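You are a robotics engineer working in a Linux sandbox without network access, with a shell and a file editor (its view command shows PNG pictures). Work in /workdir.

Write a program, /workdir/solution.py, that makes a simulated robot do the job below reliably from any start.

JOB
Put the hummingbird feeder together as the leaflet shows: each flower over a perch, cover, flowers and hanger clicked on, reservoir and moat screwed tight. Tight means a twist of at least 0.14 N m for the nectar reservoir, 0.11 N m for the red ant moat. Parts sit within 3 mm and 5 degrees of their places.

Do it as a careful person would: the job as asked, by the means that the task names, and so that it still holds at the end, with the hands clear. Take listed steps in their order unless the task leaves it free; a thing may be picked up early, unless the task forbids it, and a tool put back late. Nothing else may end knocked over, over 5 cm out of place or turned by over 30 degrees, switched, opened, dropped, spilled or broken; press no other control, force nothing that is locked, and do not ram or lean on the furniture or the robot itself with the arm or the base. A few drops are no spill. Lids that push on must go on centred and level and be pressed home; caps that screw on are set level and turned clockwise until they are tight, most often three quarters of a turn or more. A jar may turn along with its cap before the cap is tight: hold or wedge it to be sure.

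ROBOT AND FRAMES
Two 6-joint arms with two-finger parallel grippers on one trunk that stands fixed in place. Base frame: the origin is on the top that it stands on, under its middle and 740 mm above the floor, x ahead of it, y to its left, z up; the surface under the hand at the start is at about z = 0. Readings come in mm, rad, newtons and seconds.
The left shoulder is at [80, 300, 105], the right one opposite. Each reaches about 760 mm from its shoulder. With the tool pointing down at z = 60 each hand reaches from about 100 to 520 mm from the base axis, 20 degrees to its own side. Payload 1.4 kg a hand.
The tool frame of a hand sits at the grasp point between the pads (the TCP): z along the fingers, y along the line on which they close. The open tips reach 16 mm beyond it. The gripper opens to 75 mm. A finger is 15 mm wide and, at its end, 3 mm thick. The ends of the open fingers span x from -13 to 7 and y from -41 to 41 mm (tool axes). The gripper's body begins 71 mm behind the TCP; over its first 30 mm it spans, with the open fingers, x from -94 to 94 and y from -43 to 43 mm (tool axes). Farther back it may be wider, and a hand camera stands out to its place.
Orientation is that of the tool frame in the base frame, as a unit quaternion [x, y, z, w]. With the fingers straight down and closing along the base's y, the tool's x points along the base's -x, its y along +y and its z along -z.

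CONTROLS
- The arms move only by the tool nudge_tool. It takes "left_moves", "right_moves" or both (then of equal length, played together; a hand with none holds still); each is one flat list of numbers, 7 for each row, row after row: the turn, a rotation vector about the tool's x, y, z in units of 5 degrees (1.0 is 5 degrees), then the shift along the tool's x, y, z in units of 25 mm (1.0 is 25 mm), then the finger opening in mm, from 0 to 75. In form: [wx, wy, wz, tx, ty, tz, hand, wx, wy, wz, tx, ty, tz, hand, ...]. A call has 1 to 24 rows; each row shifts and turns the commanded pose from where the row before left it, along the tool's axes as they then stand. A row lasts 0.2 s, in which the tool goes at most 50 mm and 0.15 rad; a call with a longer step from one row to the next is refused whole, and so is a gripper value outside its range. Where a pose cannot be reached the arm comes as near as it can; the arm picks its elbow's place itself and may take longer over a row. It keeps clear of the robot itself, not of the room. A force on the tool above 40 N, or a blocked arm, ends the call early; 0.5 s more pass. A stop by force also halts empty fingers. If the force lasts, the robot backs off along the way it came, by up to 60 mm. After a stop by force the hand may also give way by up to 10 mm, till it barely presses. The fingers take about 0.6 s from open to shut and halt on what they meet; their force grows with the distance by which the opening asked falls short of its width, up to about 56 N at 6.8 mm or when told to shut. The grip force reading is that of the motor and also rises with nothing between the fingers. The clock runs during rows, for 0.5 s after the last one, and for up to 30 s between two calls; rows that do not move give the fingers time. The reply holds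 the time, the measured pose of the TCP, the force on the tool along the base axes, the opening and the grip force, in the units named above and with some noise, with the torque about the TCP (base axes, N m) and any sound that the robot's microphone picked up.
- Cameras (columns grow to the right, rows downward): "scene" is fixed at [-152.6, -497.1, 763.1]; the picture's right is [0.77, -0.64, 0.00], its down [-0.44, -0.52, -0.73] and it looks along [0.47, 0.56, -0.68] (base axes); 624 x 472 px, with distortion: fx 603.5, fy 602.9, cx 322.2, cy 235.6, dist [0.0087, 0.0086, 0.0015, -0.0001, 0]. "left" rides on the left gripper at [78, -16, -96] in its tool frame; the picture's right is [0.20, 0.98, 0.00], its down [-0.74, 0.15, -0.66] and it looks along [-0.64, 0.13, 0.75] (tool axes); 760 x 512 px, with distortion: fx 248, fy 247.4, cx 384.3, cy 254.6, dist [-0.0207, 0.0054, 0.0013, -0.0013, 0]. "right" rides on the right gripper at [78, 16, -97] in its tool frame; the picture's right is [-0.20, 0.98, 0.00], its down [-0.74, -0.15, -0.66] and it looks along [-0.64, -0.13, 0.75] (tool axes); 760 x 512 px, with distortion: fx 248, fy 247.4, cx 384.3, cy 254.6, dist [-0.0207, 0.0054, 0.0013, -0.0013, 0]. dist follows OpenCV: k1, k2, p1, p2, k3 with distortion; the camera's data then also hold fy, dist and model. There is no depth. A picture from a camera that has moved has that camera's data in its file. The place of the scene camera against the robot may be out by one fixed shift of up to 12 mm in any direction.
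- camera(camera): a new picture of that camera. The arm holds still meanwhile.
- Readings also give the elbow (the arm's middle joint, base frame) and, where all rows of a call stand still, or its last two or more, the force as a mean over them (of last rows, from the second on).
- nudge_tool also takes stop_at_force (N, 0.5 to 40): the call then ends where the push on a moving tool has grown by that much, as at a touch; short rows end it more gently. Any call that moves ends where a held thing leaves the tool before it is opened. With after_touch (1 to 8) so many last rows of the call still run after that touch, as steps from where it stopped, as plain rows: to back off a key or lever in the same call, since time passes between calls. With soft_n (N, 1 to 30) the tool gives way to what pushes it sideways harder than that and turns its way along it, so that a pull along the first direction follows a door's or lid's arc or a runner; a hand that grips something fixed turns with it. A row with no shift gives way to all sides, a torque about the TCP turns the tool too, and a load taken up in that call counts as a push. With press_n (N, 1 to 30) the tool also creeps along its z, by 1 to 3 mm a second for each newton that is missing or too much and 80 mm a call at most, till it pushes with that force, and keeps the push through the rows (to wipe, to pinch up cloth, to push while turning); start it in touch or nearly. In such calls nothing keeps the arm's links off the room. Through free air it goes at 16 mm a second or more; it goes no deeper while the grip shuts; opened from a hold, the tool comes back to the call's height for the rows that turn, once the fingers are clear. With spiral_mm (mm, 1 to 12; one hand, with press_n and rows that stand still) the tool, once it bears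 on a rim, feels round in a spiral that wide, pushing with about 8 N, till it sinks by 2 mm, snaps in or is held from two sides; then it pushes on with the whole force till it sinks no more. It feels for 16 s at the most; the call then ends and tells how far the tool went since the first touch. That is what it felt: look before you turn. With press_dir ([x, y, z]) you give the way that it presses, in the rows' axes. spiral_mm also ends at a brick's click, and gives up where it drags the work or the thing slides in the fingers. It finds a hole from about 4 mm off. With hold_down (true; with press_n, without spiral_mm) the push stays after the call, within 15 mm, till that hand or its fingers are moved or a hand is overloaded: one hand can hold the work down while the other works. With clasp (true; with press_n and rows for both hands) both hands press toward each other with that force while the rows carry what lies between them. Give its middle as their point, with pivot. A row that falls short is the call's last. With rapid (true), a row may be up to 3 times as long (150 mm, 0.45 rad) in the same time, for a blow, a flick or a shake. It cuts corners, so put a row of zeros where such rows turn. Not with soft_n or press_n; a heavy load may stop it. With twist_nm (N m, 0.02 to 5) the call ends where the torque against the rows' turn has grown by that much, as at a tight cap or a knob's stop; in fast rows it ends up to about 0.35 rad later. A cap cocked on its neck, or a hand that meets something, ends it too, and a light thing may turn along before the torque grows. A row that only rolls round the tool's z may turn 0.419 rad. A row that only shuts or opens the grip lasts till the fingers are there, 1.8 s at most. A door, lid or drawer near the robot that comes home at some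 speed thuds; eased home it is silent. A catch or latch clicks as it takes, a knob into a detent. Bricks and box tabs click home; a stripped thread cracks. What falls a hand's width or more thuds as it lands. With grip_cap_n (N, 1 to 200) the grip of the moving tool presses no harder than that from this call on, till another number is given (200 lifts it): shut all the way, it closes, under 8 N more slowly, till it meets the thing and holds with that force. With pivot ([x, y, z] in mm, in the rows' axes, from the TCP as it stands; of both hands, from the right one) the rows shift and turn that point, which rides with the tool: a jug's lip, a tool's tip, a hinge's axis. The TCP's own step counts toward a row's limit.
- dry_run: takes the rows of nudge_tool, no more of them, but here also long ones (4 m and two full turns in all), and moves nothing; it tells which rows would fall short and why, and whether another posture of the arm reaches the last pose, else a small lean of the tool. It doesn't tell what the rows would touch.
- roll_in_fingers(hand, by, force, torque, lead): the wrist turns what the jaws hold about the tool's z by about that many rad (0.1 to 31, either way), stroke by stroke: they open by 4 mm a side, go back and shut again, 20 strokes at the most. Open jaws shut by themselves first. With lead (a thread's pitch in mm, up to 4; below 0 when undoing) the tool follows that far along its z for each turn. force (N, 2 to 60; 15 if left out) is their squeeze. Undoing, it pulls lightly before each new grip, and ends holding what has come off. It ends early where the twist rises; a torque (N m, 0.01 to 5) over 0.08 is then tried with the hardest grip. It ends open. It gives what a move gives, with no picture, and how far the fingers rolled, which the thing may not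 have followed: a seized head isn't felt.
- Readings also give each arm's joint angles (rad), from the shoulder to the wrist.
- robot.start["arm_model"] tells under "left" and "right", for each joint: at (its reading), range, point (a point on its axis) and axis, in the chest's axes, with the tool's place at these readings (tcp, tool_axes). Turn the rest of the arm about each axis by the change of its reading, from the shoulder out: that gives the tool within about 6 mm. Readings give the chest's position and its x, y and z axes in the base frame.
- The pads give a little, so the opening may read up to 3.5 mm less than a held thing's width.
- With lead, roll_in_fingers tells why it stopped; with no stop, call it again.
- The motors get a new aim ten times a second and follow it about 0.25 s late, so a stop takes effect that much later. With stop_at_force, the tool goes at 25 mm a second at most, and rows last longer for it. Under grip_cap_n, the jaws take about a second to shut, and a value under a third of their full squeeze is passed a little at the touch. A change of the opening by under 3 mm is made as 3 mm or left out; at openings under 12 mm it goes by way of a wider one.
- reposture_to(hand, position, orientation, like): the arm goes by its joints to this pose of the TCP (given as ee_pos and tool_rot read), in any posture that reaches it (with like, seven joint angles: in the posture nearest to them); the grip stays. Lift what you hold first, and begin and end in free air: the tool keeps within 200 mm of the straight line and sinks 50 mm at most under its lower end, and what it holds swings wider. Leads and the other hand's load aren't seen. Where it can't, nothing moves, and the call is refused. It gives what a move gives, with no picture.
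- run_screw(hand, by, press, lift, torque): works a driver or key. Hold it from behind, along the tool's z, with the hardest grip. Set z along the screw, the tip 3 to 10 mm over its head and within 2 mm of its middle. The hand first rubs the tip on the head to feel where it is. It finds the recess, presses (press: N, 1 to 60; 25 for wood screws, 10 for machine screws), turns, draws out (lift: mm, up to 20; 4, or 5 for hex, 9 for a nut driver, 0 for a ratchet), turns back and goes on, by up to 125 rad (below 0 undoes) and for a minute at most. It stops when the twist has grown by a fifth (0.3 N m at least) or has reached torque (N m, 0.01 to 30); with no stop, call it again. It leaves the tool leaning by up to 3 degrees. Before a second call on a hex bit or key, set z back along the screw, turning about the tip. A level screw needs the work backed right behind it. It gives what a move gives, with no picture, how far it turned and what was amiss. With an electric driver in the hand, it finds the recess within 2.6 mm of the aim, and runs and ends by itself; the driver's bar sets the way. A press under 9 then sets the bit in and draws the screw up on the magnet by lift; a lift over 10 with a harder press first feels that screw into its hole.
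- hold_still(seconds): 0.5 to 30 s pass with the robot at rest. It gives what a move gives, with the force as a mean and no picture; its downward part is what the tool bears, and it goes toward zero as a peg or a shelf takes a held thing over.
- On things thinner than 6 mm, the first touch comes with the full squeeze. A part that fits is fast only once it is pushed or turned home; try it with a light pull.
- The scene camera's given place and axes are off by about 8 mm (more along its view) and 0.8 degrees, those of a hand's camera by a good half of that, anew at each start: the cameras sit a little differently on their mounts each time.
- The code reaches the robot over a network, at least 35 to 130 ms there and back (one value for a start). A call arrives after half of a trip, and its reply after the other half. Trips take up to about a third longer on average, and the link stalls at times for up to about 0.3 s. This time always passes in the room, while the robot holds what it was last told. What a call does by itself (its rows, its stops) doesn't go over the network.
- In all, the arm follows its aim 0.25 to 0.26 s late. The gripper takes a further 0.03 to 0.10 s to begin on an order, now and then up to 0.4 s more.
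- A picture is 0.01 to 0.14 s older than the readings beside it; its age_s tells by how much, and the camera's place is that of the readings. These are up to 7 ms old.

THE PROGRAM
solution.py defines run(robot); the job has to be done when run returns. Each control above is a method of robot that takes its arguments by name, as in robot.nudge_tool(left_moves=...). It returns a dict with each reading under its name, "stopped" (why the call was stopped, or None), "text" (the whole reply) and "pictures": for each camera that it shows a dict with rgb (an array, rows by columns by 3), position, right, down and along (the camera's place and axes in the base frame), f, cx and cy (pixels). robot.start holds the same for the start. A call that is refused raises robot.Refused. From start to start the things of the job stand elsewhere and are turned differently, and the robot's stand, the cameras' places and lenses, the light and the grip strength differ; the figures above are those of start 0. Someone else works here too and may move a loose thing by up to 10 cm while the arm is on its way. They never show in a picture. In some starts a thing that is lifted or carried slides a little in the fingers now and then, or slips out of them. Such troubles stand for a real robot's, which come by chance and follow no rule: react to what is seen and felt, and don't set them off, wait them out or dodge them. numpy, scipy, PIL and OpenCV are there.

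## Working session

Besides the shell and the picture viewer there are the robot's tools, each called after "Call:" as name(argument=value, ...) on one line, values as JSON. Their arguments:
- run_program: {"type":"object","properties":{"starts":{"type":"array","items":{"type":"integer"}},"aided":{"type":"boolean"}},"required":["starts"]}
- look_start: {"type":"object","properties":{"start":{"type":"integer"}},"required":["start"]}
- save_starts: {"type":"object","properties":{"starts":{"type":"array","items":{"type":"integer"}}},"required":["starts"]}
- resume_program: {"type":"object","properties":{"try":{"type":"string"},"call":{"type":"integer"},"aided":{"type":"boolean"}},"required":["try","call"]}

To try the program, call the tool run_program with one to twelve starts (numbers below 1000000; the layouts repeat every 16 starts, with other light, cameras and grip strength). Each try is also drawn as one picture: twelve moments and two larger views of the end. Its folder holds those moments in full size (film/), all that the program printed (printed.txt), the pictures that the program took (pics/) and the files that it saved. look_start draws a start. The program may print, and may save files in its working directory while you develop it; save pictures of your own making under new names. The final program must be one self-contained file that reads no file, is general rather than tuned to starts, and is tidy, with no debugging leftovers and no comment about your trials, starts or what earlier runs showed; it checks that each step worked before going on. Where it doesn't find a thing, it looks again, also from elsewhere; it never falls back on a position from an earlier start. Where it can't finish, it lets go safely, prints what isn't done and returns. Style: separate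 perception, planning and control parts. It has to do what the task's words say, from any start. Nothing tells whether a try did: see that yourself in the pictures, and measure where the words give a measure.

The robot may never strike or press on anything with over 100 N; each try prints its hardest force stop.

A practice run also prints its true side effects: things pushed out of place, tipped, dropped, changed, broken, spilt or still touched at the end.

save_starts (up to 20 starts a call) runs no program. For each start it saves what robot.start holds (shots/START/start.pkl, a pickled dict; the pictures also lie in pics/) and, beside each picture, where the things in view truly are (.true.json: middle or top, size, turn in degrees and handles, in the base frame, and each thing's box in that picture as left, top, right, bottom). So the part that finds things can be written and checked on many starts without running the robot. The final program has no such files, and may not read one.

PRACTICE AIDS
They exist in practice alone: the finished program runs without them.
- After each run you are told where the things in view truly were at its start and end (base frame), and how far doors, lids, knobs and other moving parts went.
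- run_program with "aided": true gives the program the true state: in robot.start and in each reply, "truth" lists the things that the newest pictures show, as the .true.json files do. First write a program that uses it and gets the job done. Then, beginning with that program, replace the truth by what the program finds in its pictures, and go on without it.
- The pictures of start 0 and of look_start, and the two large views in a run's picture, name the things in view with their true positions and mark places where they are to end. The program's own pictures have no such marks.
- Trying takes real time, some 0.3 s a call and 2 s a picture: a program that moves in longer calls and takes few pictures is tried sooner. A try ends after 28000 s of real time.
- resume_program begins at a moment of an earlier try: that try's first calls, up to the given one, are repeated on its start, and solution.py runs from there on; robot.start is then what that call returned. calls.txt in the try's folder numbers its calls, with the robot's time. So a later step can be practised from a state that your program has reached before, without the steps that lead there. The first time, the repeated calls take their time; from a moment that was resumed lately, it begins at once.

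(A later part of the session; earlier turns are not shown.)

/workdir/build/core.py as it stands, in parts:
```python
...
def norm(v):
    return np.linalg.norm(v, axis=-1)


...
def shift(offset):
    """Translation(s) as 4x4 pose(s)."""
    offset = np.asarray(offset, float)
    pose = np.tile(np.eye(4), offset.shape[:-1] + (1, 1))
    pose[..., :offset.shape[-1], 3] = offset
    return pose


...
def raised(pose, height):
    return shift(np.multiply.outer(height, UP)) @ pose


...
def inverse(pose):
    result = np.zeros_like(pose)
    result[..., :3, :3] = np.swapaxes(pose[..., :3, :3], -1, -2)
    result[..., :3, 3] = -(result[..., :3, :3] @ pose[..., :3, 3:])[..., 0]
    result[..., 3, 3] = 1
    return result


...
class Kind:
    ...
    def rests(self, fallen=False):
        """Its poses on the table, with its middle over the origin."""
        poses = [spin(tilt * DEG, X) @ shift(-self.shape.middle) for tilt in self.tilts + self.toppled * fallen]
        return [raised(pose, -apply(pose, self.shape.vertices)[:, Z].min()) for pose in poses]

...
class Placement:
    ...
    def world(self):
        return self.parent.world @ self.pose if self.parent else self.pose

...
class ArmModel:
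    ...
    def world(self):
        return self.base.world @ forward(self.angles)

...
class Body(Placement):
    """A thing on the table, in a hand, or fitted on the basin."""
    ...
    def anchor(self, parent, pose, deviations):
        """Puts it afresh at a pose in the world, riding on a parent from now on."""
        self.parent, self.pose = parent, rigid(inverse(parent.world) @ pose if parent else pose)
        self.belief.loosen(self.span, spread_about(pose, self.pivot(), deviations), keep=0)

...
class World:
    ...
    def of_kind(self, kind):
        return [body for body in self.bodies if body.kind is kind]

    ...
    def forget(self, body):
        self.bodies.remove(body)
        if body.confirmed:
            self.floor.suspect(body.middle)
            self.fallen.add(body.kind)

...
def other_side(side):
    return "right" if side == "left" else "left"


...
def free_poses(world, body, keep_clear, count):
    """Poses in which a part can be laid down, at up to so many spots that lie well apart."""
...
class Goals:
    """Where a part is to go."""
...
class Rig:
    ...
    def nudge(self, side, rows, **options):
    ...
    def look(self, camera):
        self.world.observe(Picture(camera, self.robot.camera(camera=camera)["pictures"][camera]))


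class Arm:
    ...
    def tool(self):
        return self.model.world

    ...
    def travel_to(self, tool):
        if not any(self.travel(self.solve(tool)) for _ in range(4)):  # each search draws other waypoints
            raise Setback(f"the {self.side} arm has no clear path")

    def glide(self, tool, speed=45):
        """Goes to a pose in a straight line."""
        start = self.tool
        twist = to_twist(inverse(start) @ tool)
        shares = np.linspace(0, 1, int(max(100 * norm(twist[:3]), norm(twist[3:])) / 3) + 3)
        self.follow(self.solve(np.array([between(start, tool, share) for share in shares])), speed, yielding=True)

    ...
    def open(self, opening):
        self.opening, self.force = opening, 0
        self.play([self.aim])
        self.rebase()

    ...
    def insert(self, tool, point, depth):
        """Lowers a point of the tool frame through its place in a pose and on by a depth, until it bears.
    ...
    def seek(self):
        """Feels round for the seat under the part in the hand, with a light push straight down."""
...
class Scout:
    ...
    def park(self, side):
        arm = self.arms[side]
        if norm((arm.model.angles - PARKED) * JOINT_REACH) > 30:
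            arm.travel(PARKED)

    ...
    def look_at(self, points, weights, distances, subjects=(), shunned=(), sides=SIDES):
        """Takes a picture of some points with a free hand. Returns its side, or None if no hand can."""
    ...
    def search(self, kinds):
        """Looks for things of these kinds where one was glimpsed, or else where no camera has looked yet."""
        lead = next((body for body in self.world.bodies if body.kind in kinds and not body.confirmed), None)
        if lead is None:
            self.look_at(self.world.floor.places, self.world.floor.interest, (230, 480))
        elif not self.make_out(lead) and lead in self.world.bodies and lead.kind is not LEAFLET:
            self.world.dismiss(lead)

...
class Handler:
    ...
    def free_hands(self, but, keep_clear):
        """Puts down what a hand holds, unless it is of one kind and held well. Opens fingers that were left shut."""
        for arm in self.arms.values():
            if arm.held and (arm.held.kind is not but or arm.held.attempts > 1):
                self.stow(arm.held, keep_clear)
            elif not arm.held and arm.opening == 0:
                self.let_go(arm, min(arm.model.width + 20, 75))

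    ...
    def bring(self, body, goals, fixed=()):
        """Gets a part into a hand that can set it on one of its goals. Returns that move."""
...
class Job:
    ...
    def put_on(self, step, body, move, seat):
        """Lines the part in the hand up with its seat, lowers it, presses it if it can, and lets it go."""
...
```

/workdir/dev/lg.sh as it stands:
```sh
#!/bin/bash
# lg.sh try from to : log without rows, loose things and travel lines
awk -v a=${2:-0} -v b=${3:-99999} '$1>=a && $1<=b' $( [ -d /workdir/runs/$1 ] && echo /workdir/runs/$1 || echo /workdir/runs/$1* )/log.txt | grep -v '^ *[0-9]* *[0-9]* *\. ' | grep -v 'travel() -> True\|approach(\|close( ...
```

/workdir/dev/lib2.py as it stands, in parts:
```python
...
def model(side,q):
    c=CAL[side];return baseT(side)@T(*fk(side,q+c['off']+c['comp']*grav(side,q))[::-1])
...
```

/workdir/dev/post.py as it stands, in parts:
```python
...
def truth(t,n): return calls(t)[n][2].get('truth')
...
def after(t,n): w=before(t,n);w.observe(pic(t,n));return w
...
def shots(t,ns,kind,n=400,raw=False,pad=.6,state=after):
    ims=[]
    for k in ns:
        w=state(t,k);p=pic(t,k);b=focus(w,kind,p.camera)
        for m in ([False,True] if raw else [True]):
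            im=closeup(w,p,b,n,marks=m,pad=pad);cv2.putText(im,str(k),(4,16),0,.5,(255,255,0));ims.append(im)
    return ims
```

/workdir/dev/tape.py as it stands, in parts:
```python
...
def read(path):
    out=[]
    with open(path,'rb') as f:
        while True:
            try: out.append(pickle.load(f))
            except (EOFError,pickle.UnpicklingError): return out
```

```bash
cd /workdir; cat > dev/sheet.py <<'E'
import cv2,numpy as np
def sheet(ims,per,fn):
    h=max(i.shape[0] for i in ims);w=max(i.shape[1] for i in ims)
    ims=[np.pad(np.uint8(np.clip(i,0,255)),((0,h-i.shape[0]),(0,w-i.shape[1]),(0,0))) for i in ims]
    while len(ims)%per: ims.append(np.zeros_like(ims[0]))
    cv2.imwrite(fn,np.vstack([np.hstack(ims[i:i+per]) for i in range(0,len(ims),per)])[...,::-1])
E
python3 - <<'E'
import glob,re
for f in sorted(glob.glob('/workdir/runs/05[679]*/log.txt')):
    L=open(f).read().split('\n');out=[]
    for i,l in enumerate(L):
        if 'put_on(flower' in l:
            tilt=re.search(r'tilt(\d+)',l).group(1);looks=[];ins=[];np_=0;snap=0;j=i+1;seek=0
            while j<len(L) and 'let_go' not in L[j] and '== CK' not in L[j]:
                m=re.search(r'floH.?(\[.*?\])',L[j])
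                if 'LOOK' in L[j] and m: looks.append(m.group(1))
                if 'insert(' in L[j]: ins.append(L[j].split('->')[1].split()[0])
                if 'seek(' in L[j]: seek+=1
                if 'snap' in L[j]: snap=1
                j+=1
            out.append(f"t{tilt} {looks[-1] if looks else ''} ins{','.join(ins)}{' SEEK' if seek else ''}{'' if snap else ' NOSNAP'}")
    print(f.split('/')[3],' | '.join(out))
E
```

```text
056_start48 t1 [ 0.1 -0.4 0.9] ins0.80 | t11 [ 0.2 -0.5 0.5] ins1.14 | t11 [1. 0.6 0.7] ins0.16 | t10 [-0.4 -0.1 -0.4] ins-0.31
056_start49 t1 [-0.6 0.  0.4] ins0.37 | t0 [-0.2 -0.3 0. ] ins0.81 | t1 [ 0.8 0.1 -0.2] ins1.03 | t23 [ 0.  0.3 -1. ] ins0.30
056_start51 t1 [ 1.9 -0.1 1.2] ins-1.49 | t10 [-0.3 -0.6 0.3] ins0.87 | t21 [-0.7 -0.8 0.5] ins0.02 | t30 [ 0.1 -0.2 0.7] ins0.69
056_start52 t1 [ 0.2 0.4 -0.5] ins4.27 SEEK | t1 [ 0.3 0.1 -0.3] ins-0.74 | t1 [0.4 0.3 0.4] ins0.63 | t21 [-1.6 -0.1 0.4] ins5.27 SEEK
056_start53 t3 [-0.6 -0.  0.1] ins0.20 | t10 [ 0.4 0.2 -0.5] ins0.84 | t10 [ 0.1 -0.5 -0.2] ins3.87 SEEK | t0 [-0.8 -0.8 -0.2] ins0.01
056_start55 t0 [1. 0.6 1.2] ins0.56 | t1 [ 0.8 -0.5 0.3] ins3.18 | t5 [ 0.6 -1. -0.1] ins0.26 | t28 [-1.2 -0.7 0.1] ins-0.05
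056_start56 t1 [ 1.3 -0.2 0.2] ins0.59 | t4 [-1.1 -1.  0.3] ins0.12 | t0 [-0.8 0.7 -0.1] ins0.49 | t29 [-0.3 -0.1 0.2] ins-1.87
056_start58 t0 [ 0.3 -0.3 0.1] ins0.05 | t11 [ 0.2 0.4 -0.2] ins0.30 | t23 [-0.2 0.2 -1.9] ins6.16 SEEK | t21 [ 1.2 -0.8 -0.7] ins-0.38
056_start59 t0 [1.4 0.9 0.5] ins0.87 | t1 [ 0.9 -0.6 0.5] ins0.73 | t29 [ 1.7 -0.4 0.1] ins-0.40
056_start60 t1 [0.7 0.6 0.6] ins-0.08 | t10 [0.1 0.2 1.3] ins0.34 | t1 [ 0.8 -1.1 1. ] ins0.59 | t21 [ 0.7 -0.3 0.7] ins2.98
056_start62 t1 [ 0.6 -0.3 -0.1] ins4.63 SEEK | t31 [ 0.6 1.6 -0.1] ins2.87 | t0 [-0.6 0.8 0.6] ins0.02 | t11 [ 0.3 -0.7 0.8] ins0.39
056_start63 t1 [ 0.5 -0.1 -0.9] ins0.40 | t1 [0.3 0.4 0.8] ins0.45 | t0 [ 1.  1. -0.1] ins0.37 | t11 [ 0.6 0.3 -0.6] ins0.93
057_start56 t1 [-0.4 -0.5 0.6] ins1.19 | t1 [-0.5 0.6 0.8] ins1.08 | t0 [-0.  0.8 0.4] ins0.40 | t28 [ 0.1 -0.6 0.3] ins0.72
057_start59 t3 [-0.6 -0.7 -0.5] ins-0.05 | t1 [ 0.9 0.9 -0.2] ins-0.24 | t29 [ 1.4 -0.7 -0.5] ins0.54 | t5 [-1.5 -0.  1.1] ins0.65
057_start65 t0 [-0. -0.1 -0.1] ins0.42 | t0 [ 1. -0.7 0.5] ins5.47 SEEK | t1 [ 1.2 -0.4 0.5] ins6.74 SEEK | t22 [ 0.3 -0.8 -0.4] ins0.44
057_start67 t0 [ 0.7 -0.2 0.6] ins0.26 | t11 [-0.4 0.2 0.7] ins0.28 | t5 [ 0.2 -0.8 -1.8] ins-0.45 NOSNAP | t22 [ 0.5 -0.4 0. ] ins0.94
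057_start69 t1 [1.3 1.4 0.9] ins0.72 | t10 [ 0.9 0.6 -0.5] ins6.81 SEEK | t1 [ 0.3 0.1 -0.3] ins-0.09 | t11 [-0.1 -0.5 -0. ] ins0.51
057_start73 t11 [ 0.4 -0. -0.2] ins-0.17 | t11 [-0.8 0.3 0.2] ins0.31 | t11 [-0.4 0.2 0.5] ins1.01 | t21 [ 0.7 0.3 -0.1] ins0.78
057_start75 t0 [ 0.1 -0.2 0.5] ins-0.18 | t0 [-0.1 0.8 0.1] ins0.27 | t28 [-1.  1.5 -0.1] ins0.06 | t1 [0.8 1. 0.1] ins0.70
057_start76 t3 [-0.1 1.1 1. ] ins1.24 | t0 [-0.6 0.5 0.6] ins0.83 | t11 [0.1 1.1 0.9] ins0.08 | t20 [-0.3 0.5 -0.4] ins1.18
057_start78 t0 [-0.4 -0.1 -0.1] ins0.06 | t1 [0.8 1.3 0.4] ins0.01 | t1 [-0.5 1.1 0.1] ins0.54 | t11 [ 0.5 -0.4 -0.2] ins-0.03
057_start79 t0 [-0.3 0.4 0.5] ins0.42 | t0 [ 0.7 -0.2 -0.7] ins0.04 | t1 [-0.4 0.  0.4] ins-0.40 | t11 [-0.1 1.2 -0.8] ins0.48
059_start83 t0 [-0.6 -0.1 0.3] ins0.87 | t11 [0.3 0.1 0.7] ins0.22 | t20 [ 0.1 -1.1 -0.2] ins0.35 | t30 [-0.7 -0.1 0.8] ins1.12
059_start87 t0 [ 0.7 -0.3 0.7] ins4.42 SEEK | t10 [0.4 0. 0.8] ins0.58 | t11 [ 0.2 -0.  0.4] ins0.26 | t20 [ 1. -0.4 0.6] ins0.65
```

```bash
cd /workdir; bash dev/lg.sh 059_start87 612 800 | cut -c1-190 | grep -v "travel()" | head -190
```

```text
614 LOOK right 
618 LOOK right hanH[0.2 0.9 -0.6] 
618 put_on(hanger hanger@[456 15 46] [right tilt92 at[292 9 214] c2.2 b[] g10])
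621 LOOK right hanH[1.2 -1.6 -1.4]
623 LOOK left hanH[1.3 -0.7 -1.5]
625 LOOK right hanH[0.7 -0.5 -1.2]
626 LOOK left hanH[0.6 -0.6 -1.2]
628 LOOK right hanH[0.8 -0.1 -1.9]
629 LOOK left hanH[0.6 -0.1 -1.7]
634 insert(10.00) -> 6.97 
636 LOOK right hanH[1.4 -0.1 -0.8]
638 LOOK left hanH[1.4 -0.3 -1.3]
640 LOOK right hanH[1.2 -0 -1.1]
641 LOOK left hanH[1.2 -0 -1 ]
647 insert(10.00) -> 6.74 
649 LOOK right hanH[1.4 -0.8 -0.9]
651 LOOK left hanH[1.1 -1.1 -1.5]
653 LOOK right hanH[0.2 -0.3 -1.7]
654 LOOK left hanH[0.2 -0.3 -1.6]
659 insert(10.00) -> 7.34 
660 SETBACK the hanger wouldn't go onto its seat
660 PRINT Trying again: the hanger wouldn't go onto its seat.
660 == CK a hanger
660 stow(hanger@[288 21 257])
660 set_down(hanger@[288 21 257] [right tilt17 at[201 -171 23] c0.2 b[] g29])
664 LOOK right hanH[3.4 -1.2 0.4]
671 LOOK right 
671 pick() -> [right tilt9 at[202 -175 23] c2.3 b[] gNone] 
673 LOOK right 
678 LOOK right floF! hanH[3 -1.2 0.9] 
678 put_on(hanger hanger@[209 -162 49] [right tilt93 at[290 8 213] c2.3 b[] g9])
681 LOOK right hanH[1.6 0.1 -0.9]
683 LOOK left hanH[1.4 -0.3 -1 ]
685 LOOK right hanH[0.3 0 -1 ]
686 LOOK left hanH[0.5 0.1 -0.7]
691 insert(10.00) -> 7.35 
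693 LOOK right hanH[1 0 -1]
695 LOOK left hanH[0.7 0.1 -1.6]
697 LOOK right hanH[0.3 -0.4 -1.4]
698 LOOK left hanH[0.2 -0.3 -1.2]
703 insert(10.00) -> 7.68 
705 LOOK right hanH[0.7 -0.8 -0.9]
707 LOOK left hanH[0.8 -0.7 -1.6]
709 LOOK right hanH[0.9 -0 -1.5]
710 LOOK left hanH[0.8 0 -1.4]
715 insert(10.00) -> 6.98 
716 SETBACK the hanger wouldn't go onto its seat
716 PRINT Trying again: the hanger wouldn't go onto its seat.
716 == CK a hanger
716 stow(hanger@[289 20 253])
716 set_down(hanger@[289 20 253] [right tilt8 at[195 -160 23] c0.0 b[] g27])
720 LOOK right hanH[2.3 0.1 0.8] 
727 LOOK right 
727 pick() -> [right tilt25 at[197 -161 22] c1.7 b[] gNone] 
729 LOOK right 
735 LOOK right floF! hanH[1.9 0 0.5] 
735 put_on(hanger hanger@[213 -160 49] [right tilt76 at[291 9 214] c1.6 b[] g9])
738 LOOK right hanH[0.4 1.2 -1.2]
740 LOOK left hanH[0.5 1.3 -0.7]
742 LOOK right hanH[0.4 0.8 -0.9]
743 LOOK left hanH[0.4 0.8 -0.9]
748 insert(10.00) -> 7.92 
750 LOOK right hanH[1.3 0.3 -0.8]
752 LOOK left hanH[1.3 0.3 -0.7]
754 LOOK right hanH[1 -0.5 -0.3]
755 LOOK left hanH[1 -0.4 -0.4]
760 insert(10.00) -> 7.44 
762 LOOK right hanH[0.4 0.8 -0.8]
764 LOOK left hanH[0.3 0.6 -0.6]
766 LOOK right hanH[1.5 -0.2 -0.6]
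767 LOOK left hanH[1.4 -0.2 -0.6]
774 insert(10.00) -> -1.02 
778 LOOK right hanF~[0.7 0.1 -0.9]
778 == CK a hanger
778 examine(hanger hanger@[289 20 229]) -> True 
778 press_again(hanger hanger@[289 20 229])
781 LOOK right perF 
787 press(hanger hanger@[289 20 229])
795 LOOK right hanF~[-5.8 -5 -0.7] 
795 == CK a hanger
795 examine(hanger hanger@[288 19 228]) -> True 
795 == CK a hanger
795 == CK review 
795 make_out(perch@[342 -62 14])
797 LOOK right perF~[1 0.9 0.4] perF-~ perF-~[0 -1 0.7] perF~[-0.9 1.1 -0.4] 
797 examine(perch perch@[342 -62 14]) -> True 
797 == CK review 
797 make_out(perch@[207 -35 15])
800 LOOK right perF~[1 -1 0.4] perF~[-0.1 -1.1 0.4] perF-~[-0.9 1.1 -0.5]
800 examine(perch perch@[207 -35 15]) -> True 
800 == CK review 
800 examine(perch perch@[234 100 15]) -> True 
800 == CK review 
800 make_out(perch@[369 73 14])
```

```bash
cd /workdir; python3 - <<'E'
import glob,re
for kind in ('hanger','moat','reservoir','cover','baffle'):
  print(kind)
  for f in sorted(glob.glob('/workdir/runs/05[679]*/log.txt')):
    L=open(f).read().split('\n');out=[]
    for i,l in enumerate(L):
        if 'put_on('+kind in l:
            tilt=re.search(r'tilt(\d+)',l).group(1);j=i+1;s=f't{tilt}';look=''
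            while j<len(L) and 'let_go' not in L[j] and '== CK' not in L[j]:
                m=re.search(kind[:3]+r'H.?(\[.*?\])',L[j])
                if 'LOOK' in L[j] and m: look=m.group(1)
                if 'insert(' in L[j]: s+=' '+(look if kind=='hanger' else '')+L[j].split('->')[1].split()[0][:-1]
                if 'seek(' in L[j]: s+='S'
                j+=1
            out.append(s)
    if kind=='hanger': print('  ',f.split('/')[3][-2:],' | '.join(out)[:200])
    else: print(' | '.join(out),end=' ;; ')
  print()
E
sed -n '/^ 629 /,/^ 636 /p;/^ 767 /,/^ 778 /p' runs/059_start87/log.txt | cut -c1-150
```

```text
hanger
   48 t85 [ 0.7 -0.1 -0.9]-1.2
   49 t80 [-1. -1.2 -2.2]5.9 [-0.5 -0.9 -1. ]-0.6
   51 t76 [ 1.5 -0.7 -0.1]-0.5
   52 t68 [ 0.5 -0.2 -1. ]-1.1
   53 t92 [ 1.8 -0.8 0.1]7.6 [ 1.1 -0.4 -1.2]-0.9
   55 t68 [ 0.4 -1. -0.5]-1.1
   56 t68 [ 0.4 -0.6 -0.6]-0.2
   58 t76 [ 0.3 0.8 -0.5]-0.7
   59 
   60 t67 [ 1.5 -1.7 -0.5]-1.0
   62 t68 [ 0.7 0.2 -0.8]-1.4
   63 t93 [ 0.8 0.7 -0.8]-1.3
   56 t92 [-0.8 -0. -0.7]-1.1
   59 t68 [ 1.1 0.6 -0.1]7.8 [ 1.4 0.8 -0.2]-0.6
   65 t80 [ 0.7 -0.6 -0.8]7.7 [ 1.4 0.2 -0.8]-0.4
   67 t66 [ 0.8 -0.2 -1.2]-1.5
   69 t68 [ 1.6 0.5 -0.4]-1.2
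   73 t76 [-0.2 0.4 -0.8]6.3 [ 0.6 0.5 -1.5]-1.3
   75 t80 [ 0.8 1. -0.9]-0.1
   76 t66 [ 1.5 1. -0.4]-0.9
   78 t67 [ 0.5 1. -0.7]-1.2
   79 t67 [ 1.3 -0.6 -0.2]-1.0
   83 t68 [ 0.2 -0.2 -0.8]-1.0
   87 t92 [ 0.6 -0.1 -1.7]6.9 [ 1.2 -0. -1. ]6.7 [ 0.2 -0.3 -1.6]7.3 | t93 [ 0.5 0.1 -0.7]7.3 [ 0.2 -0.3 -1.2]7.6 [ 0.8 0. -1.4]6.9 | t76 [ 0.4 0.8 -0.9]7.9 [ 1. -0.4 -0.4]7.4 [ 1.4 -0.2 -0.6]-1.0

moat
t28 -1.5 ;; t28 -1.8 ;; t43 -1.2 ;; t28 -1.2 ;; t36 -1.7 ;; t28 -1.7 ;; t44 -1.6 ;; t28 -1.3 ;;  ;; t44 -2.0 ;; t29 -1.2 ;; t36 -1.3 ;; t44 -1.3 ;; t28 -1.0 ;; t28 -1.6 ;; t36 3.8 -1.2 ;; t44 -1.1 ;; t35 -1.1 ;; t29 -1.0 ;; t43 -1.4 ;; t28 -1.1 ;; t37 -1.0 ;; t43 -1.5 ;; t28 -1.0 ;; 
reservoir
t74 0.4 ;; t75 1.3 ;; t59 0.9 ;; t66 0.8 ;; t65 0.3 ;; t75 1.3 ;; t57 0.9 ;; t66 1.5 ;;  ;; t90 3.3 ;; t75 0.7 ;; t49 0.6 ;; t57 0.0 ;; t75 0.8 ;; t74 1.0 ;; t49 0.8 ;; t57 0.8 ;; t57 0.1 ;; t74 0.7 ;; t89 1.3 ;; t75 | t75 0.9 ;; t50 0.2 ;; t59 0.8 ;; t75 0.9 ;; 
cover
t0 -1.3 ;; t1 -1.1 ;; t0 -1.1 ;; t28 -1.0 ;; t9 -0.9 ;; t0 -0.2 ;; t9 -1.2 ;; t1 0.6 ;; t1 -1.8 ;; t1 3.6S ;; t10 -1.7 ;; t0 -1.7 ;; t9 -1.2 ;; t1 -1.6 ;; t1 -2.0 ;; t0 -1.1 ;; t10 -0.7 ;; t10 -1.4 ;; t0 -1.3 ;; t0 -1.8 ;; t10 -0.4 ;; t0 -1.3 ;; t0 -1.5 ;; t0 -1.1 ;; 
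baffle
t21 -0.5 ;; t21 -0.5 ;; t1 -0.5 ;; t11 -0.5 ;; t1 -0.5 ;; t1 -0.3 ;; t1 15.3S 15.6S 14.9S | t0 15.1S 15.6S 15.4S | t1 15.0S 15.1S 14.8S ;; t11 -0.0 ;; t0 -1.0 ;; t1 -1.0 ;; t0 -1.1 ;; t11 -1.1 ;; t1 -0.5 ;; t0 0.7 ;; t21 -1.1 ;; t11 0.0 ;; t1 -0.5 ;; t21 -0.6 ;; t1 -0.8 ;; t1 -0.6 ;; t1 -0.3 ;; t10 -0.9 ;; t1 -0.0 ;; t0 -0.5 ;; 
 629   1426  LOOK left 0.2s lea moaF dry2 hanH[ 0.6 -0.1 -1.7]
 630   1428     . r 3r F[0.1 0.1 0.4] Tz0.04 w17.0 z228.2
 631   1429     . r 3r F[0.1 0.4 1.5] Tz0.03 w17.0 z226.2
 632   1430     . r 3r F[-0.9  0.2  0.2] Tz0.02 w17.0 z223.7
 633   1432     . r 4r F[-0.7 -2.1  3. ] Tz0.03 w17.0 z220.2
 634   1433     . r 4r F[ 0.3 -0.7  3. ] Tz0.01 w17.0 z220.0
 634   1433  insert(10.00) -> 6.97 0.0s
 635   1435    . r 6r F[ 0.1  0.2 -1.7] Tz-0.01 w17.0 z239.4
 636   1435  LOOK right 0.3s moaF resF hanH[ 1.4 -0.1 -0.8]
 767   1663  LOOK left 0.3s lea moaF dry2 hanH[ 1.4 -0.2 -0.6]
 768   1665     . r 3r F[ 3.  -1.1 -0.3] Tz0.01 w17.0 z229.7
 769   1666     . r 3r F[-0.8 -1.3  1.2] Tz0.04 w17.0 z226.7
 770   1668     . r 3r F[-2.8 -0.2 -1.4] Tz0.03 w17.0 z225.9
 771   1669     . r 4r F[2.5 0.4 1.6] Tz0.05 w17.0 z218.8
 772   1671     . r 4r F[1.8 1.2 1.5] Tz-0.03 w17.0 z213.8
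 773   1672     . r 4r F[-0.3 -0.2  1.4] Tz-0.02 w17.0 z212.8
 774   1673     . r 4r F[ 0.1 -0.4  3. ] Tz0.00 w17.0 z212.6
 774   1673  insert(10.00) -> -1.02 0.0s
 775   1675    . r 4r F[-3.2 -0.8 -1.3] Tz0.02 w17.0 z213.2
 775   1675  let_go(34)
 776   1676     . r 3r F[1.2 0.6 0.8] Tz0.05 w33.9 z212.2
 777   1678     . r 8r F[-3.1  0.9 -0.5] Tz-0.02 w33.9 z238.5
 778   1678   LOOK right 0.3s moaF resF hanF~[ 0.7 0.1 -0.9]
```

```bash
cd /workdir; dev/pp <<'E'
t='059_start87'
for n in (629,630,631,632,633,634,647,659,691,767,770,771,772,773,774):
    T=truth(t,n)
    if T: print(n,[(x['name'][:8],x['centre'],x['yaw'],x['tilt']) for x in T if x['name'] in('hanger','red ant moat')])
ims=shots(t,[628,629,766,767],HANGER,440,raw=True,pad=.75)
sheet(ims,4,'/tmp/s.png')
for n in (629,641,654,686,767):
    w=after(t,n);h=w.of_kind(HANGER)[0];m=w.of_kind(MOAT)[0]
    print(n,'rel',(inverse(m.world)@h.world)[:3,3],'axis',h.world[:3,2]/DEG,'moat axis',m.world[:3,2]/DEG,'foot',h.world[:3,3],'mid',h.middle,'moat',m.middle)
E
```

```text
629 [('red ant ', [293.0, 22.0, 189.0], 7.0, 0), ('hanger', [292.0, 22.0, 248.0], -149.0, 2)]
630 [('red ant ', [293.0, 22.0, 189.0], 7.0, 0), ('hanger', [291.0, 22.0, 247.0], -149.0, 2)]
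631 [('red ant ', [293.0, 22.0, 189.0], 7.0, 0), ('hanger', [293.0, 22.0, 245.0], -150.0, 2)]
632 [('red ant ', [293.0, 22.0, 189.0], 7.0, 0), ('hanger', [292.0, 22.0, 242.0], -150.0, 1)]
633 [('red ant ', [293.0, 22.0, 189.0], 7.0, 0), ('hanger', [292.0, 22.0, 239.0], -150.0, 1)]
634 [('red ant ', [293.0, 22.0, 189.0], 7.0, 0), ('hanger', [291.0, 22.0, 239.0], -150.0, 2)]
647 [('red ant ', [293.0, 22.0, 189.0], 7.0, 0), ('hanger', [292.0, 22.0, 239.0], -150.0, 2)]
659 [('red ant ', [293.0, 22.0, 189.0], 7.0, 0), ('hanger', [292.0, 23.0, 239.0], -150.0, 1)]
691 [('red ant ', [293.0, 22.0, 189.0], 7.0, 0), ('hanger', [292.0, 22.0, 239.0], -163.0, 2)]
767 [('red ant ', [293.0, 22.0, 189.0], 7.0, 0), ('hanger', [291.0, 22.0, 246.0], -166.0, 1)]
770 [('red ant ', [293.0, 22.0, 189.0], 7.0, 0), ('hanger', [293.0, 23.0, 243.0], -166.0, 1)]
771 [('red ant ', [293.0, 22.0, 189.0], 7.0, 0), ('hanger', [293.0, 22.0, 236.0], -166.0, 1)]
772 [('red ant ', [293.0, 22.0, 189.0], 7.0, 0), ('hanger', [293.0, 22.0, 230.0], -166.0, 1)]
773 [('red ant ', [293.0, 22.0, 189.0], 7.0, 0), ('hanger', [292.0, 22.0, 230.0], -166.0, 0)]
774 [('red ant ', [293.0, 22.0, 189.0], 7.0, 0), ('hanger', [292.0, 22.0, 230.0], -165.0, 1)]
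629 rel [ 0.1 -0.1 45.8] axis [-1.1 -0.3 57.3] moat axis [ 0.1 -0.  57.3] foot [288.5  20.  215.5] mid [288.   19.9 246.5] moat [288.4  20.  189.2]
641 rel [-0.2  0.4 45.6] axis [-0.8 -0.3 57.3] moat axis [ 0.1 -0.  57.3] foot [287.9  19.8 215.3] mid [287.4  19.6 246.3] moat [288.3  19.8 189.2]
654 rel [-1.1  1.3 46.1] axis [-0.3 -0.  57.3] moat axis [ 0.   0.  57.3] foot [286.7  19.9 215.7] mid [286.5  19.9 246.7] moat [288.3  20.3 189.1]
686 rel [-0.7 -0.4 47.9] axis [-1.2 -0.7 57.3] moat axis [ 0.1  0.  57.3] foot [287.7  19.  217.5] mid [287.   18.6 248.5] moat [287.6  19.7 189.1]
767 rel [-0.7  0.5 45.2] axis [-0.3 -0.  57.3] moat axis [ 0.1  0.  57.3] foot [287.6  19.2 214.7] mid [287.5  19.2 245.7] moat [288.4  19.6 189.1]
```

View /tmp/s.png

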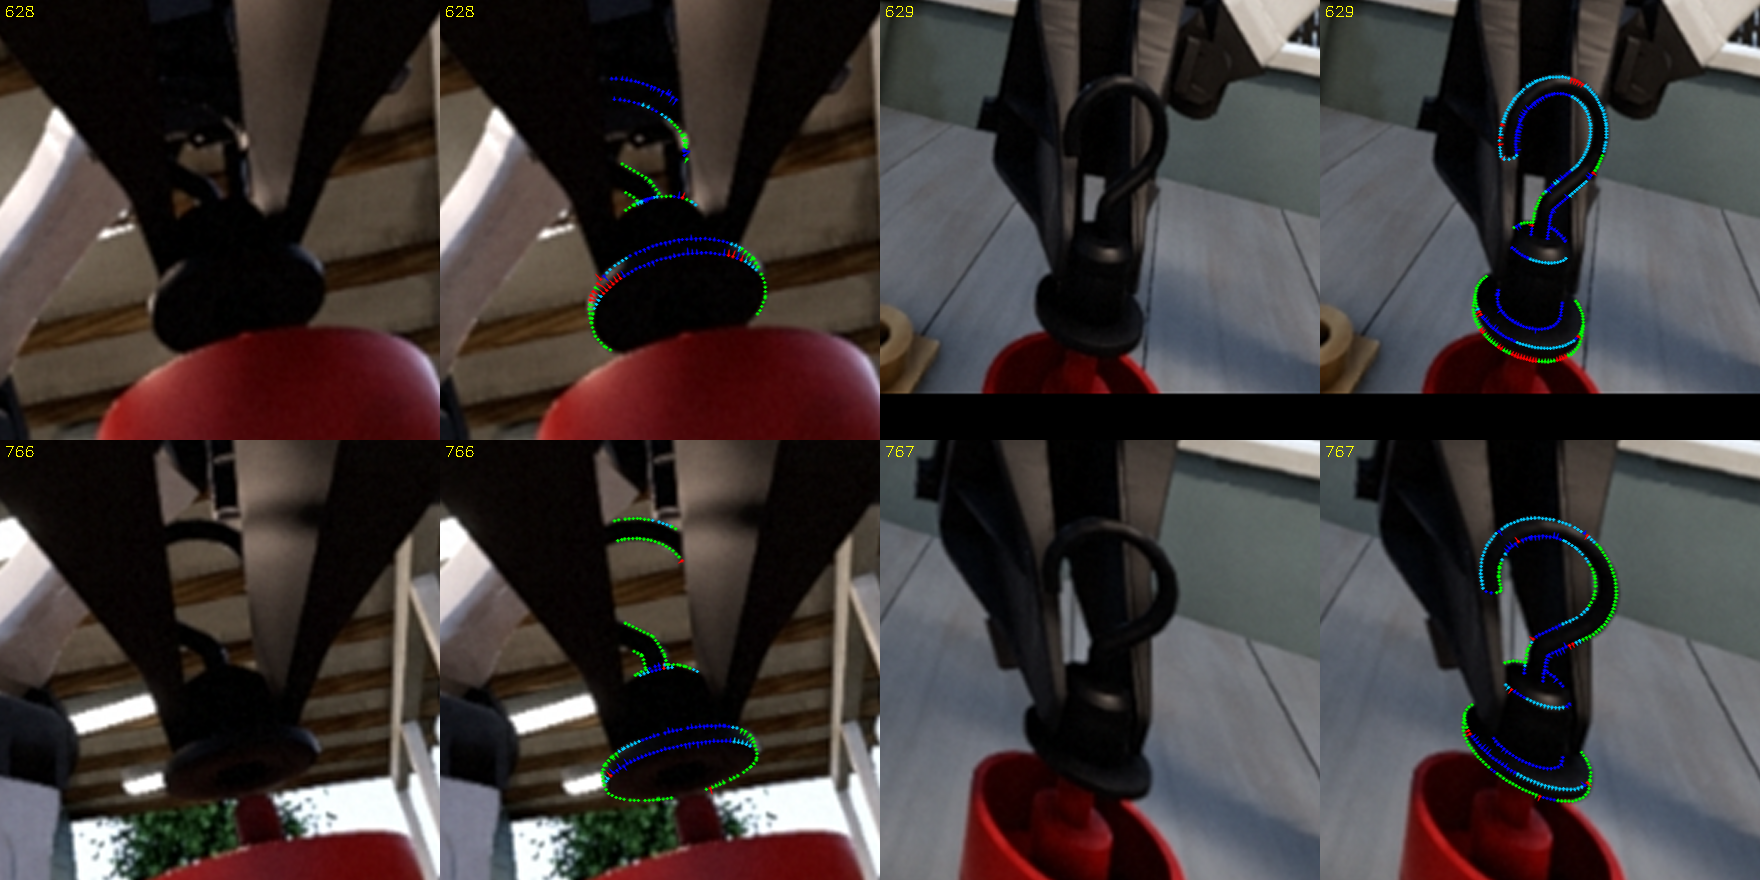

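```bash
cd /workdir; sed -n 120,150p dev/harness.py | cut -c1-240; cat dev/solution_harness.py; cat dev/resume.json; ls runs/059_start83/ck | sort -n | head -12 | tr '\n' ' '; cat src/60_room.py
```

```text
    def pr(*a):
        text=' '.join(map(str,a));log('PRINT '+text);buf.write(f'[{px.n}] '+text.replace('Trying again: ','')+' ')
        count[0]+='Trying' in text
        if count[0]>=limit.get('setbacks',99): raise Enough
    core.print=pr
    adv=Job.advance;rounds=collections.Counter()
    def a(job,step):
        rounds[step]+=1
        if step.kind.name==limit.get('until') or rounds[step]>2*step.kind.count+6+(step.kind is PERCH)*5: raise Enough
        return adv(job,step)
    Job.advance=a
    try:
        if limit.get('exp'): exec(open('/workdir/dev/'+limit['exp']).read(),dict(globals(),job=job,px=px,limit=limit))
        else: job.run()
    except Enough: buf.write('ENOUGH')
    except Exception: log(traceback.format_exc());buf.write(traceback.format_exc()[-500:])
    print(buf.getvalue()[-900:]);print(f'calls {px.n} pics {px.pics} clock {px.clock:.0f} real {time.time()-t0:.0f} cpu {time.process_time():.0f}')
import sys;sys.path.insert(0,'/workdir/dev')
from harness import run
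{"try":"052_start30","call":768,"sounds":["pop"]}
0_0.0.pkl 27_98.9.pkl 44_141.5.pkl 70_185.0.pkl 102_244.5.pkl 135_307.8.pkl 164_365.8.pkl 208_442.9.pkl 261_564.6.pkl 287_613.3.pkl 313_660.5.pkl 340_706.6.pkl # ======================================================================================
# Planning: clearance, paths and viewpoints
# ======================================================================================

ROOMY = 40.0  # a gap this wide is as good as any
JOINT_REACH = np.array([400, 400, 330, 240, 190, 100])  # how far the hand moves for a radian of each joint
PARKED = backward(shift([205, 0, 185]) @ tool_down(0, 15 * DEG))


def other_side(side):
    return "right" if side == "left" else "left"


class Cluster:
    """Spheres that stand still, as an obstacle."""

    def __init__(self, spheres):
        self.centres, self.radii = spheres[:, :3], spheres[:, 3]
        self.low, self.high = (self.centres - spheres[:, 3:]).min(0), (self.centres + spheres[:, 3:]).max(0)

    def gaps(self, points, radii, limit):
        radii = np.broadcast_to(radii, points.shape[:-1])
        result = np.full(radii.shape, float(limit))
        near = norm(points - np.clip(points, self.low, self.high)) < radii + limit
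        result[near] = (cdist(points[near], self.centres) - self.radii).min(1) - radii[near]
        return result


@dataclass
class Clearance:
    """Gaps between an arm and its surroundings, one row for each posture."""
    things: np.ndarray
    robot: np.ndarray
    table: np.ndarray
    overhang: np.ndarray  # how far the arm stands out of the space that is known to have no walls

    @property
    def least(self):
        return np.c_[self.things, self.robot, self.table].min(1)


class Room:
    """What one arm can reach and what it has to keep clear of."""
    ROBOT_MARGIN, ARM_MARGIN, JOINT_MARGIN = 12, 8, 1.5 * DEG

    def __init__(self, world, side, without=(), other_parked=False):
        self.side, self.arm, self.floor = side, world.arms[side], world.floor
        self.base, carried = self.arm.base.world, world.carried_by(self.arm)
        self.things = [body for body in world.bodies if body not in carried and body not in without]
        self.load = np.zeros((0, 4))
        for body in carried:
            if body not in without:
                points = body.kind.shape.samples(max(4, body.kind.shape.radius // 7))
                self.load = np.r_[self.load, np.c_[apply(inverse(self.arm.world) @ body.world, points),
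                                                   np.ones(len(points))]]
        other = world.arms[other_side(side)]
        spheres = other.spheres(PARKED if other_parked else None, fingers=True)
        self.clusters = [Cluster(POLE_SPHERES), Cluster(spheres + [0, 0, 0, self.ARM_MARGIN])]
        errors = self.arm.errors(self.arm.angles)
        self.low, self.high = JOINT_LOW + errors.clip(min=0), JOINT_HIGH + errors.clip(max=0)
        self.low[ELBOW] = STRAIGHTEST + errors[ELBOW]

    def reach(self, tools):
        """Joint angles for tool poses, and by how much they stay within their ranges (below 0: not at all)."""
        q = backward(inverse(self.base) @ tools)
        return q, np.nan_to_num(np.minimum(q - self.low, self.high - q).min(-1) - self.JOINT_MARGIN, nan=-1)

    def clearance(self, q, opening):
        frames = self.base @ link_frames(q)
        links, link_radii = link_spheres(frames)
        hand = np.r_[hand_spheres(self.side, round(opening)), self.load]
        centres = np.concatenate([links[:, BASE_SPHERES:], apply(frames[:, 6], hand[:, :3])], 1)
        radii = np.r_[link_radii[BASE_SPHERES:], hand[:, 3]]
        bottoms = centres[..., Z] - radii
        things = np.full((len(q), len(self.things)), ROOMY)
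        for column, body in enumerate(self.things):
            shape, middle = body.kind.shape, body.middle
            rows, spheres = np.nonzero(abs(centres[..., X] - middle[X]) < radii + shape.radius + ROOMY)
            near = norm(centres[rows, spheres] - middle) < radii[spheres] + shape.radius + ROOMY
            rows, spheres = rows[near], spheres[near]
            gaps = shape.gaps(apply(inverse(body.world), centres[rows, spheres]), radii[spheres], ROOMY)
            np.minimum.at(things[:, column], rows, gaps)
        robot = [cluster.gaps(centres, radii, ROOMY + self.ROBOT_MARGIN).min(1) for cluster in self.clusters]
        outer = np.unique(np.r_[np.arange(0, len(hand), 7), np.flatnonzero(hand[:, 3] > 8)]) - len(hand)
        robot.append((norm(centres[:, outer, None] - links[:, None, :UPPER_SPHERES]) - radii[outer, None]
                      - link_radii[:UPPER_SPHERES]).min((1, 2)))
        robot = (np.min(robot, 0) - self.ROBOT_MARGIN).clip(max=ROOMY)
        bulky = radii > 8
        overhang = (self.floor.beyond(centres[:, bulky]) + radii[bulky]).max(1).clip(0)
        return Clearance(things, robot, bottoms.min(1), overhang)


def densified(start, end, step):
    return np.linspace(start, end, int(norm((end - start) * JOINT_REACH) / step) + 2)


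def waypoints(room, start, goal, random):
    """Postures that a path may pass: above and behind both ends, and at random between them."""
    ends = room.base @ forward(np.array([start, goal]))
    escapes = [shift(distance * direction / norm(direction)) @ tool for tool in ends for distance in (30, 65, 110)
               for direction in (UP, 0.2 * UP - tool[:3, Z], 1.2 * UP - tool[:3, Z])]
    count = 70
    blends = start + random.uniform(-0.1, 1.1, (count, 1)) * (goal - start)
    lifted = shift(random.normal(0, 35, (count, 3)) + random.uniform(30, 170, (count, 1)) * UP) @ forward(blends)
    drawn_in = (spin(blends[:, 0]) @ shift(random.uniform([160, 0, 110], [360, 0, 320], (count, 3)))
                @ tool_down(0, random.uniform(0, 1, count)))
    q = backward(np.concatenate([inverse(room.base) @ escapes, lifted, drawn_in]))
    q[-count:, 4:] = blends[:, 4:] * random.uniform(0, 1, (count, 2))
    return np.clip(q[np.isfinite(q).all(1)], room.low + room.JOINT_MARGIN, room.high - room.JOINT_MARGIN)


def find_path(room, goal, opening, random):
    """A path of joint angles to the goal and the gap all along it, or None. Loads are carried low."""
    def judge(q):
        clearance = room.clearance(q, opening)
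        crowding = 0.5 * (ROOMY / clearance.least.clip(1, ROOMY) - 1) ** 2
        height = ramp(clearance.table, 55, 250) * (len(room.load) > 0)
        return clearance.least, 1 + crowding + (clearance.overhang / 15) ** 2 + 2 * height
    nodes = np.r_[[room.arm.angles, goal], waypoints(room, room.arm.angles, goal, random)]
    gaps, rates = judge(nodes)
    if gaps[1] < -1:
        return None
    narrowest = min(5, gaps[:2].min() - 2)
    usable = (gaps > max(narrowest, 5)) | (np.arange(len(nodes)) < 2)
    nodes, rates = nodes[usable], np.r_[1, 1, rates[usable][2:]]
    costs = 25 + cdist(nodes * JOINT_REACH, nodes * JOINT_REACH) * np.minimum(rates, rates[:, None])
    checked, best, least = {}, None, np.inf
    for _ in range(120):
        totals, previous = dijkstra(costs, indices=0, return_predecessors=True)
        if totals[1] >= 0.85 * least:
            break
        legs, node = [], 1
        while node:
            legs.insert(0, (previous[node], node))
            node = previous[node]
        for a, b in legs:
            if (a, b) not in checked:
                q = densified(nodes[a], nodes[b], 7)
                gaps, rates = judge(q)
                checked[a, b], checked[b, a] = (q, gaps), (q[::-1], gaps[::-1])
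                length = norm((nodes[b] - nodes[a]) * JOINT_REACH)
                costs[a, b] = costs[b, a] = 25 + length * rates.mean() if gaps.min() >= narrowest else np.inf
        total = sum(costs[leg] for leg in legs)
        if total < least:
            best, least = legs, total
    if best is None:
        return None
    return tuple(np.concatenate([checked[leg][part][k > 0:] for k, leg in enumerate(best)]) for part in (0, 1))


def way_out(room, tool, opening, distance):
    """The pose to which the open hand best draws back from a tool pose in a straight line."""
    shares, options = np.linspace(0, 1, 9), []
    for up, back, flat in ((1, 0, 0), (1, 0.6, 0), (0.5, 1, 0), (0, 1, 0), (-0.25, 1, 0), (0, 1, 1)):
        direction = up * UP - back * tool[:3, Z] * [1, 1, 1 - flat] + 1e-6
        tools = shift(np.outer(shares, distance * direction / norm(direction))) @ tool
        q, spare = room.reach(tools)
        count = max(1, int(np.cumprod(spare > -room.JOINT_MARGIN / 2).sum()))
        clearance = room.clearance(np.nan_to_num(q[:count]), opening)
        gaps = clearance.least
        options.append((3 * min(gaps.min() - gaps[0], 0) + min(gaps[-1], 20) + count + 2 * up
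                        - clearance.overhang[-1] / 4, tools[count - 1]))
    return max(options, key=lambda option: option[0])[1]


def viewpoints(world, side, points, weights, distances, subjects=(), shunned=()):
    """Postures from which the hand's camera sees the weighted points well, best first.

    The subjects are the things that the points belong to; shunned are camera places that didn't help.
    """
    room, mount, random, count = Room(world, side), world.cameras[side].pose, world.random, 2500
    weights = weights / weights.sum()
    aims = points[random.choice(len(points), count, p=weights)]
    outward = np.arctan2(*(aims - room.base[:3, 3])[:, 1::-1].T)
    turns = tool_down(outward + random.uniform(-1.8, 1.8, count), random.uniform(-0.5, 1.4, count))
    rays = random.uniform([-0.7, -0.75, 1], [0.7, -0.3, 1], (count, 3))
    offsets = rays / norm(rays)[:, None] * random.uniform(*distances, (count, 1))
    tools = shift(aims - (turns @ mount @ shift(offsets))[:, :3, 3]) @ turns
    q, spare = room.reach(tools)
    usable = np.flatnonzero((spare > 0.05) & (tools[:, Z, 3] > 70))[:600]
    q, cameras = q[usable], tools[usable] @ mount
    clearance, local = room.clearance(q, room.arm.width), apply(inverse(cameras), points)
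    slopes = local[..., :2] / local[..., 2:].clip(1)
    framed = (abs(slopes[..., X]) < 1.25) & (abs(slopes[..., Y] + 0.52) < 0.4)
    steep = ramp((cameras[:, None, Z, 3] - points[:, Z] / 2) / norm(local), 0, 0.5)
    worth = weights * framed * steep * (distances[0] / norm(local)).clip(max=1) ** 0.7
    costs = (clearance.overhang / 60 + 0.02 * norm(q - room.arm.angles) + 1 - ramp(clearance.least, 20, ROOMY)
             + sum(0.4 * ramp(-norm(cameras[:, :3, 3] - eye), -110, 0) for eye in shunned))
    values = np.where(clearance.least > 20, worth.sum(1) - costs, -np.inf)
    best = [index for index in np.argsort(-values)[:24] if np.isfinite(values[index])]
    other = world.arms[other_side(side)]
    spheres = np.r_[POLE_SPHERES, other.spheres()]
    solids = [(body.kind.shape, body.world) for body in world.bodies if body not in subjects]
    solids.append((hand_shapes(other.side, round(max(other.width, 1), 1))[0], other.world))
    for index in best:
        to_camera = inverse(cameras[index])
        depths = np.minimum(first_hits(slopes[index], [(shape, to_camera @ pose) for shape, pose in solids])[0],
                            sphere_depths(slopes[index], apply(to_camera, spheres[:, :3]), spheres[:, 3]))
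        values[index] = worth[index] @ (depths > local[index, :, Z] - 3) - costs[index]
    return [(values[index], q[index]) for index in sorted(best, key=lambda index: -values[index])[:3]]
```

```bash
cd /workdir; cat > dev/exp_drop.py <<'E'
w,H=job.world,job.handler;rng=np.random.default_rng(limit.get('seed',0))
res=collections.defaultdict(list)
def nearest_truth(b,p):
    c=[t for t in px.last.get('truth') or [] if NAMES[t['name']] is b.kind]
    return min(c,key=lambda t:norm(np.array(t['centre'])-p)) if c else None
for kind,reps in ((PERCH,5),(FLOWER,4),(MOAT,4),(BAFFLE,4),(HANGER,4)):
  for b in list(w.of_kind(kind)):
    for rep in range(reps):
        try:
            if b not in w.bodies: break
            poses=free_poses(w,b,[],3)
            move=H.bring(b,Goals(poses));arm=job.arms[move.side];job.scout.park(other_side(move.side))
            h=rng.uniform(0,35);arm.travel_to(raised(move.hover,h))
            v=rng.uniform(2,28);a=rng.uniform(0,6.28);d=np.array([np.cos(a),np.sin(a),0])*v
            arm.glide(shift(-2*d)@arm.tool,100)
            step=np.r_[0,0,0,arm.tool[:3,:3].T@d/25];op=min(arm.model.width+12,75)
            p=b.middle+2*d
            job.rig.nudge(move.side,[[*step,0],[*step,op],[*step,op],[*step,op],[0]*6+[op],[0]*6+[op]])
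            arm.aim=arm.model.motors;arm.opening=op;w.forget(b);job.rig.look(move.side)
            t=nearest_truth(b,p)
            log(f"DROP {kind.name} h{35+h:.0f} v{5*v:.0f} tilt{np.arccos(-move.tool[2,2])/DEG:.0f} -> {t and (t['tilt'],t['centre'],t['yaw'],round(norm(np.array(t['centre'][:2])-p[:2])))}")
            res[kind.name].append(t and (t['tilt'],t['centre'][2]))
            job.scout.look_at(np.array([t['centre']]),np.ones(1),(140,250))
            c=[x for x in w.of_kind(kind) if norm(x.middle-t['centre'])<8 and x.confirmed]
            if not c or (t['tilt']>10 and kind in(PERCH,MOAT,BAFFLE)) or t['tilt']>130:
                for x in w.of_kind(kind):
                    if norm(x.middle-t['centre'])<25: w.bodies.remove(x)
                nb=Body(w.belief,kind);nb.anchor(None,shift(t['centre'][:2])@kind.rests()[0],ON_TABLE);nb.confirmed=True;w.bodies.append(nb)
                job.scout.look_at(np.array([t['centre']]),np.ones(1),(140,250),shunned=[c.world[:3,3] for c in w.cameras.values()])
                break
            b=c[0]
        except Setback as e:
            log(f'EXP setback {e}')
            try: H.free_hands(None,[])
            except Setback: pass
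print(dict(res))
E
echo '{"setbacks":8,"exp":"exp_drop.py"}' > dev/limit.json; echo '{"try":"059_start83","call":27}' > dev/resume.json; sed -n 24,30p runs/059_start83/calls.txt
```

```text
24 93.4 s camera
25 98.9 s nudge_tool
26 99.0 s camera
27 99.8 s camera
28 111.3 s nudge_tool
29 115.7 s nudge_tool
30 115.8 s camera
```

Call:
resume_program(try="059_start83", call=27, aided=true)

```text
start 83: the program ran to its end; ended at 1220 s after 466 calls; force stops 0; side effects: none; picture: runs/060_start83/film.png
truly, at the start (base frame, mm): feeder basin middle [263.0, -73.0, 13.0], turned 61.0 degrees; white baffle ring middle [501.0, -208.0, 9.0], turned 172.0 degrees; green perch middle [224.0, 364.0, 10.0], turned 14.0 degrees; green perch middle [179.0, 188.0, 10.0], turned 50.0 degrees; green perch middle [401.0, -391.0, 10.0], turned 128.0 degrees; green perch middle [309.0, -529.0, 10.0], turned 42.0 degrees; feeder cover middle [407.0, 154.0, 15.0], turned 107.0 degrees; yellow flower port middle [255.0, -304.0, 11.0], turned 51.0 degrees; yellow flower port middle [177.0, -404.0, 11.0], turned 18.0 degrees; yellow flower port middle [314.0, -251.0, 11.0], turned 108.0 degrees; yellow flower port middle [481.0, -19.0, 11.0], turned -14.0 degrees; nectar reservoir middle [489.0, -365.0, 29.0], turned 84.0 degrees; red ant moat middle [623.0, -413.0, 20.0], turned 161.0 degrees; hanger middle [460.0, -89.0, 8.0], turned 117.0 degrees; drying block middle [460.0, -300.0, 13.0], turned -90.0 degrees; leaflet middle [664.0, -130.0, 133.0], turned -90.0 degrees
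truly, at the end (base frame, mm): feeder basin middle [263.0, -73.0, 13.0], turned 61.0 degrees; white baffle ring middle [283.0, -256.0, 9.0], turned -138.0 degrees; green perch middle [267.0, 120.0, 10.0], turned 0.0 degrees; green perch middle [149.0, 100.0, 10.0], turned -169.0 degrees; green perch middle [193.0, 3.0, 10.0], turned 6.0 degrees; green perch middle [289.0, 12.0, 10.0], turned 33.0 degrees; feeder cover middle [407.0, 154.0, 15.0], turned 107.0 degrees; yellow flower port middle [343.0, 43.0, 11.0], turned 2.0 degrees; yellow flower port middle [411.0, -157.0, 12.0], turned -97.0 degrees; yellow flower port middle [224.0, 73.0, 11.0], turned 122.0 degrees; yellow flower port middle [256.0, 29.0, 14.0], turned -101.0 degrees; nectar reservoir middle [489.0, -365.0, 29.0], turned 84.0 degrees; red ant moat middle [202.0, 218.0, 20.0], turned -166.0 degrees; hanger middle [249.0, -416.0, 8.0], turned 123.0 degrees; drying block middle [460.0, -300.0, 13.0], turned -90.0 degrees; leaflet middle [664.0, -130.0, 133.0], turned -90.0 degrees
{'perch': [(0, 10.0), (0, 10.0), (0, 10.0), (0, 10.0), (0, 10.0), (0, 10.0), (0, 10.0), (0, 10.0), (0, 10.0), (0, 10.0), (0, 10.0), (0, 10.0), (0, 10.0), (0, 10.0), (0, 10.0), (0, 10.0), (0, 10.0), (6, 12.0)], 'flower': [(180, 11.0), (0, 11.0), (0, 11.0), (0, 11.0), (169, 14.0), (180, 11.0), (70, 12.0)], 'moat': [(0, 20.0), (0, 20.0), (0, 20.0), (0, 20.0)], 'baffle': [(0, 9.0)], 'hanger': [(101, 8.0)]}

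calls 493 pics 131 clock 1220 real 1019 cpu 256
```

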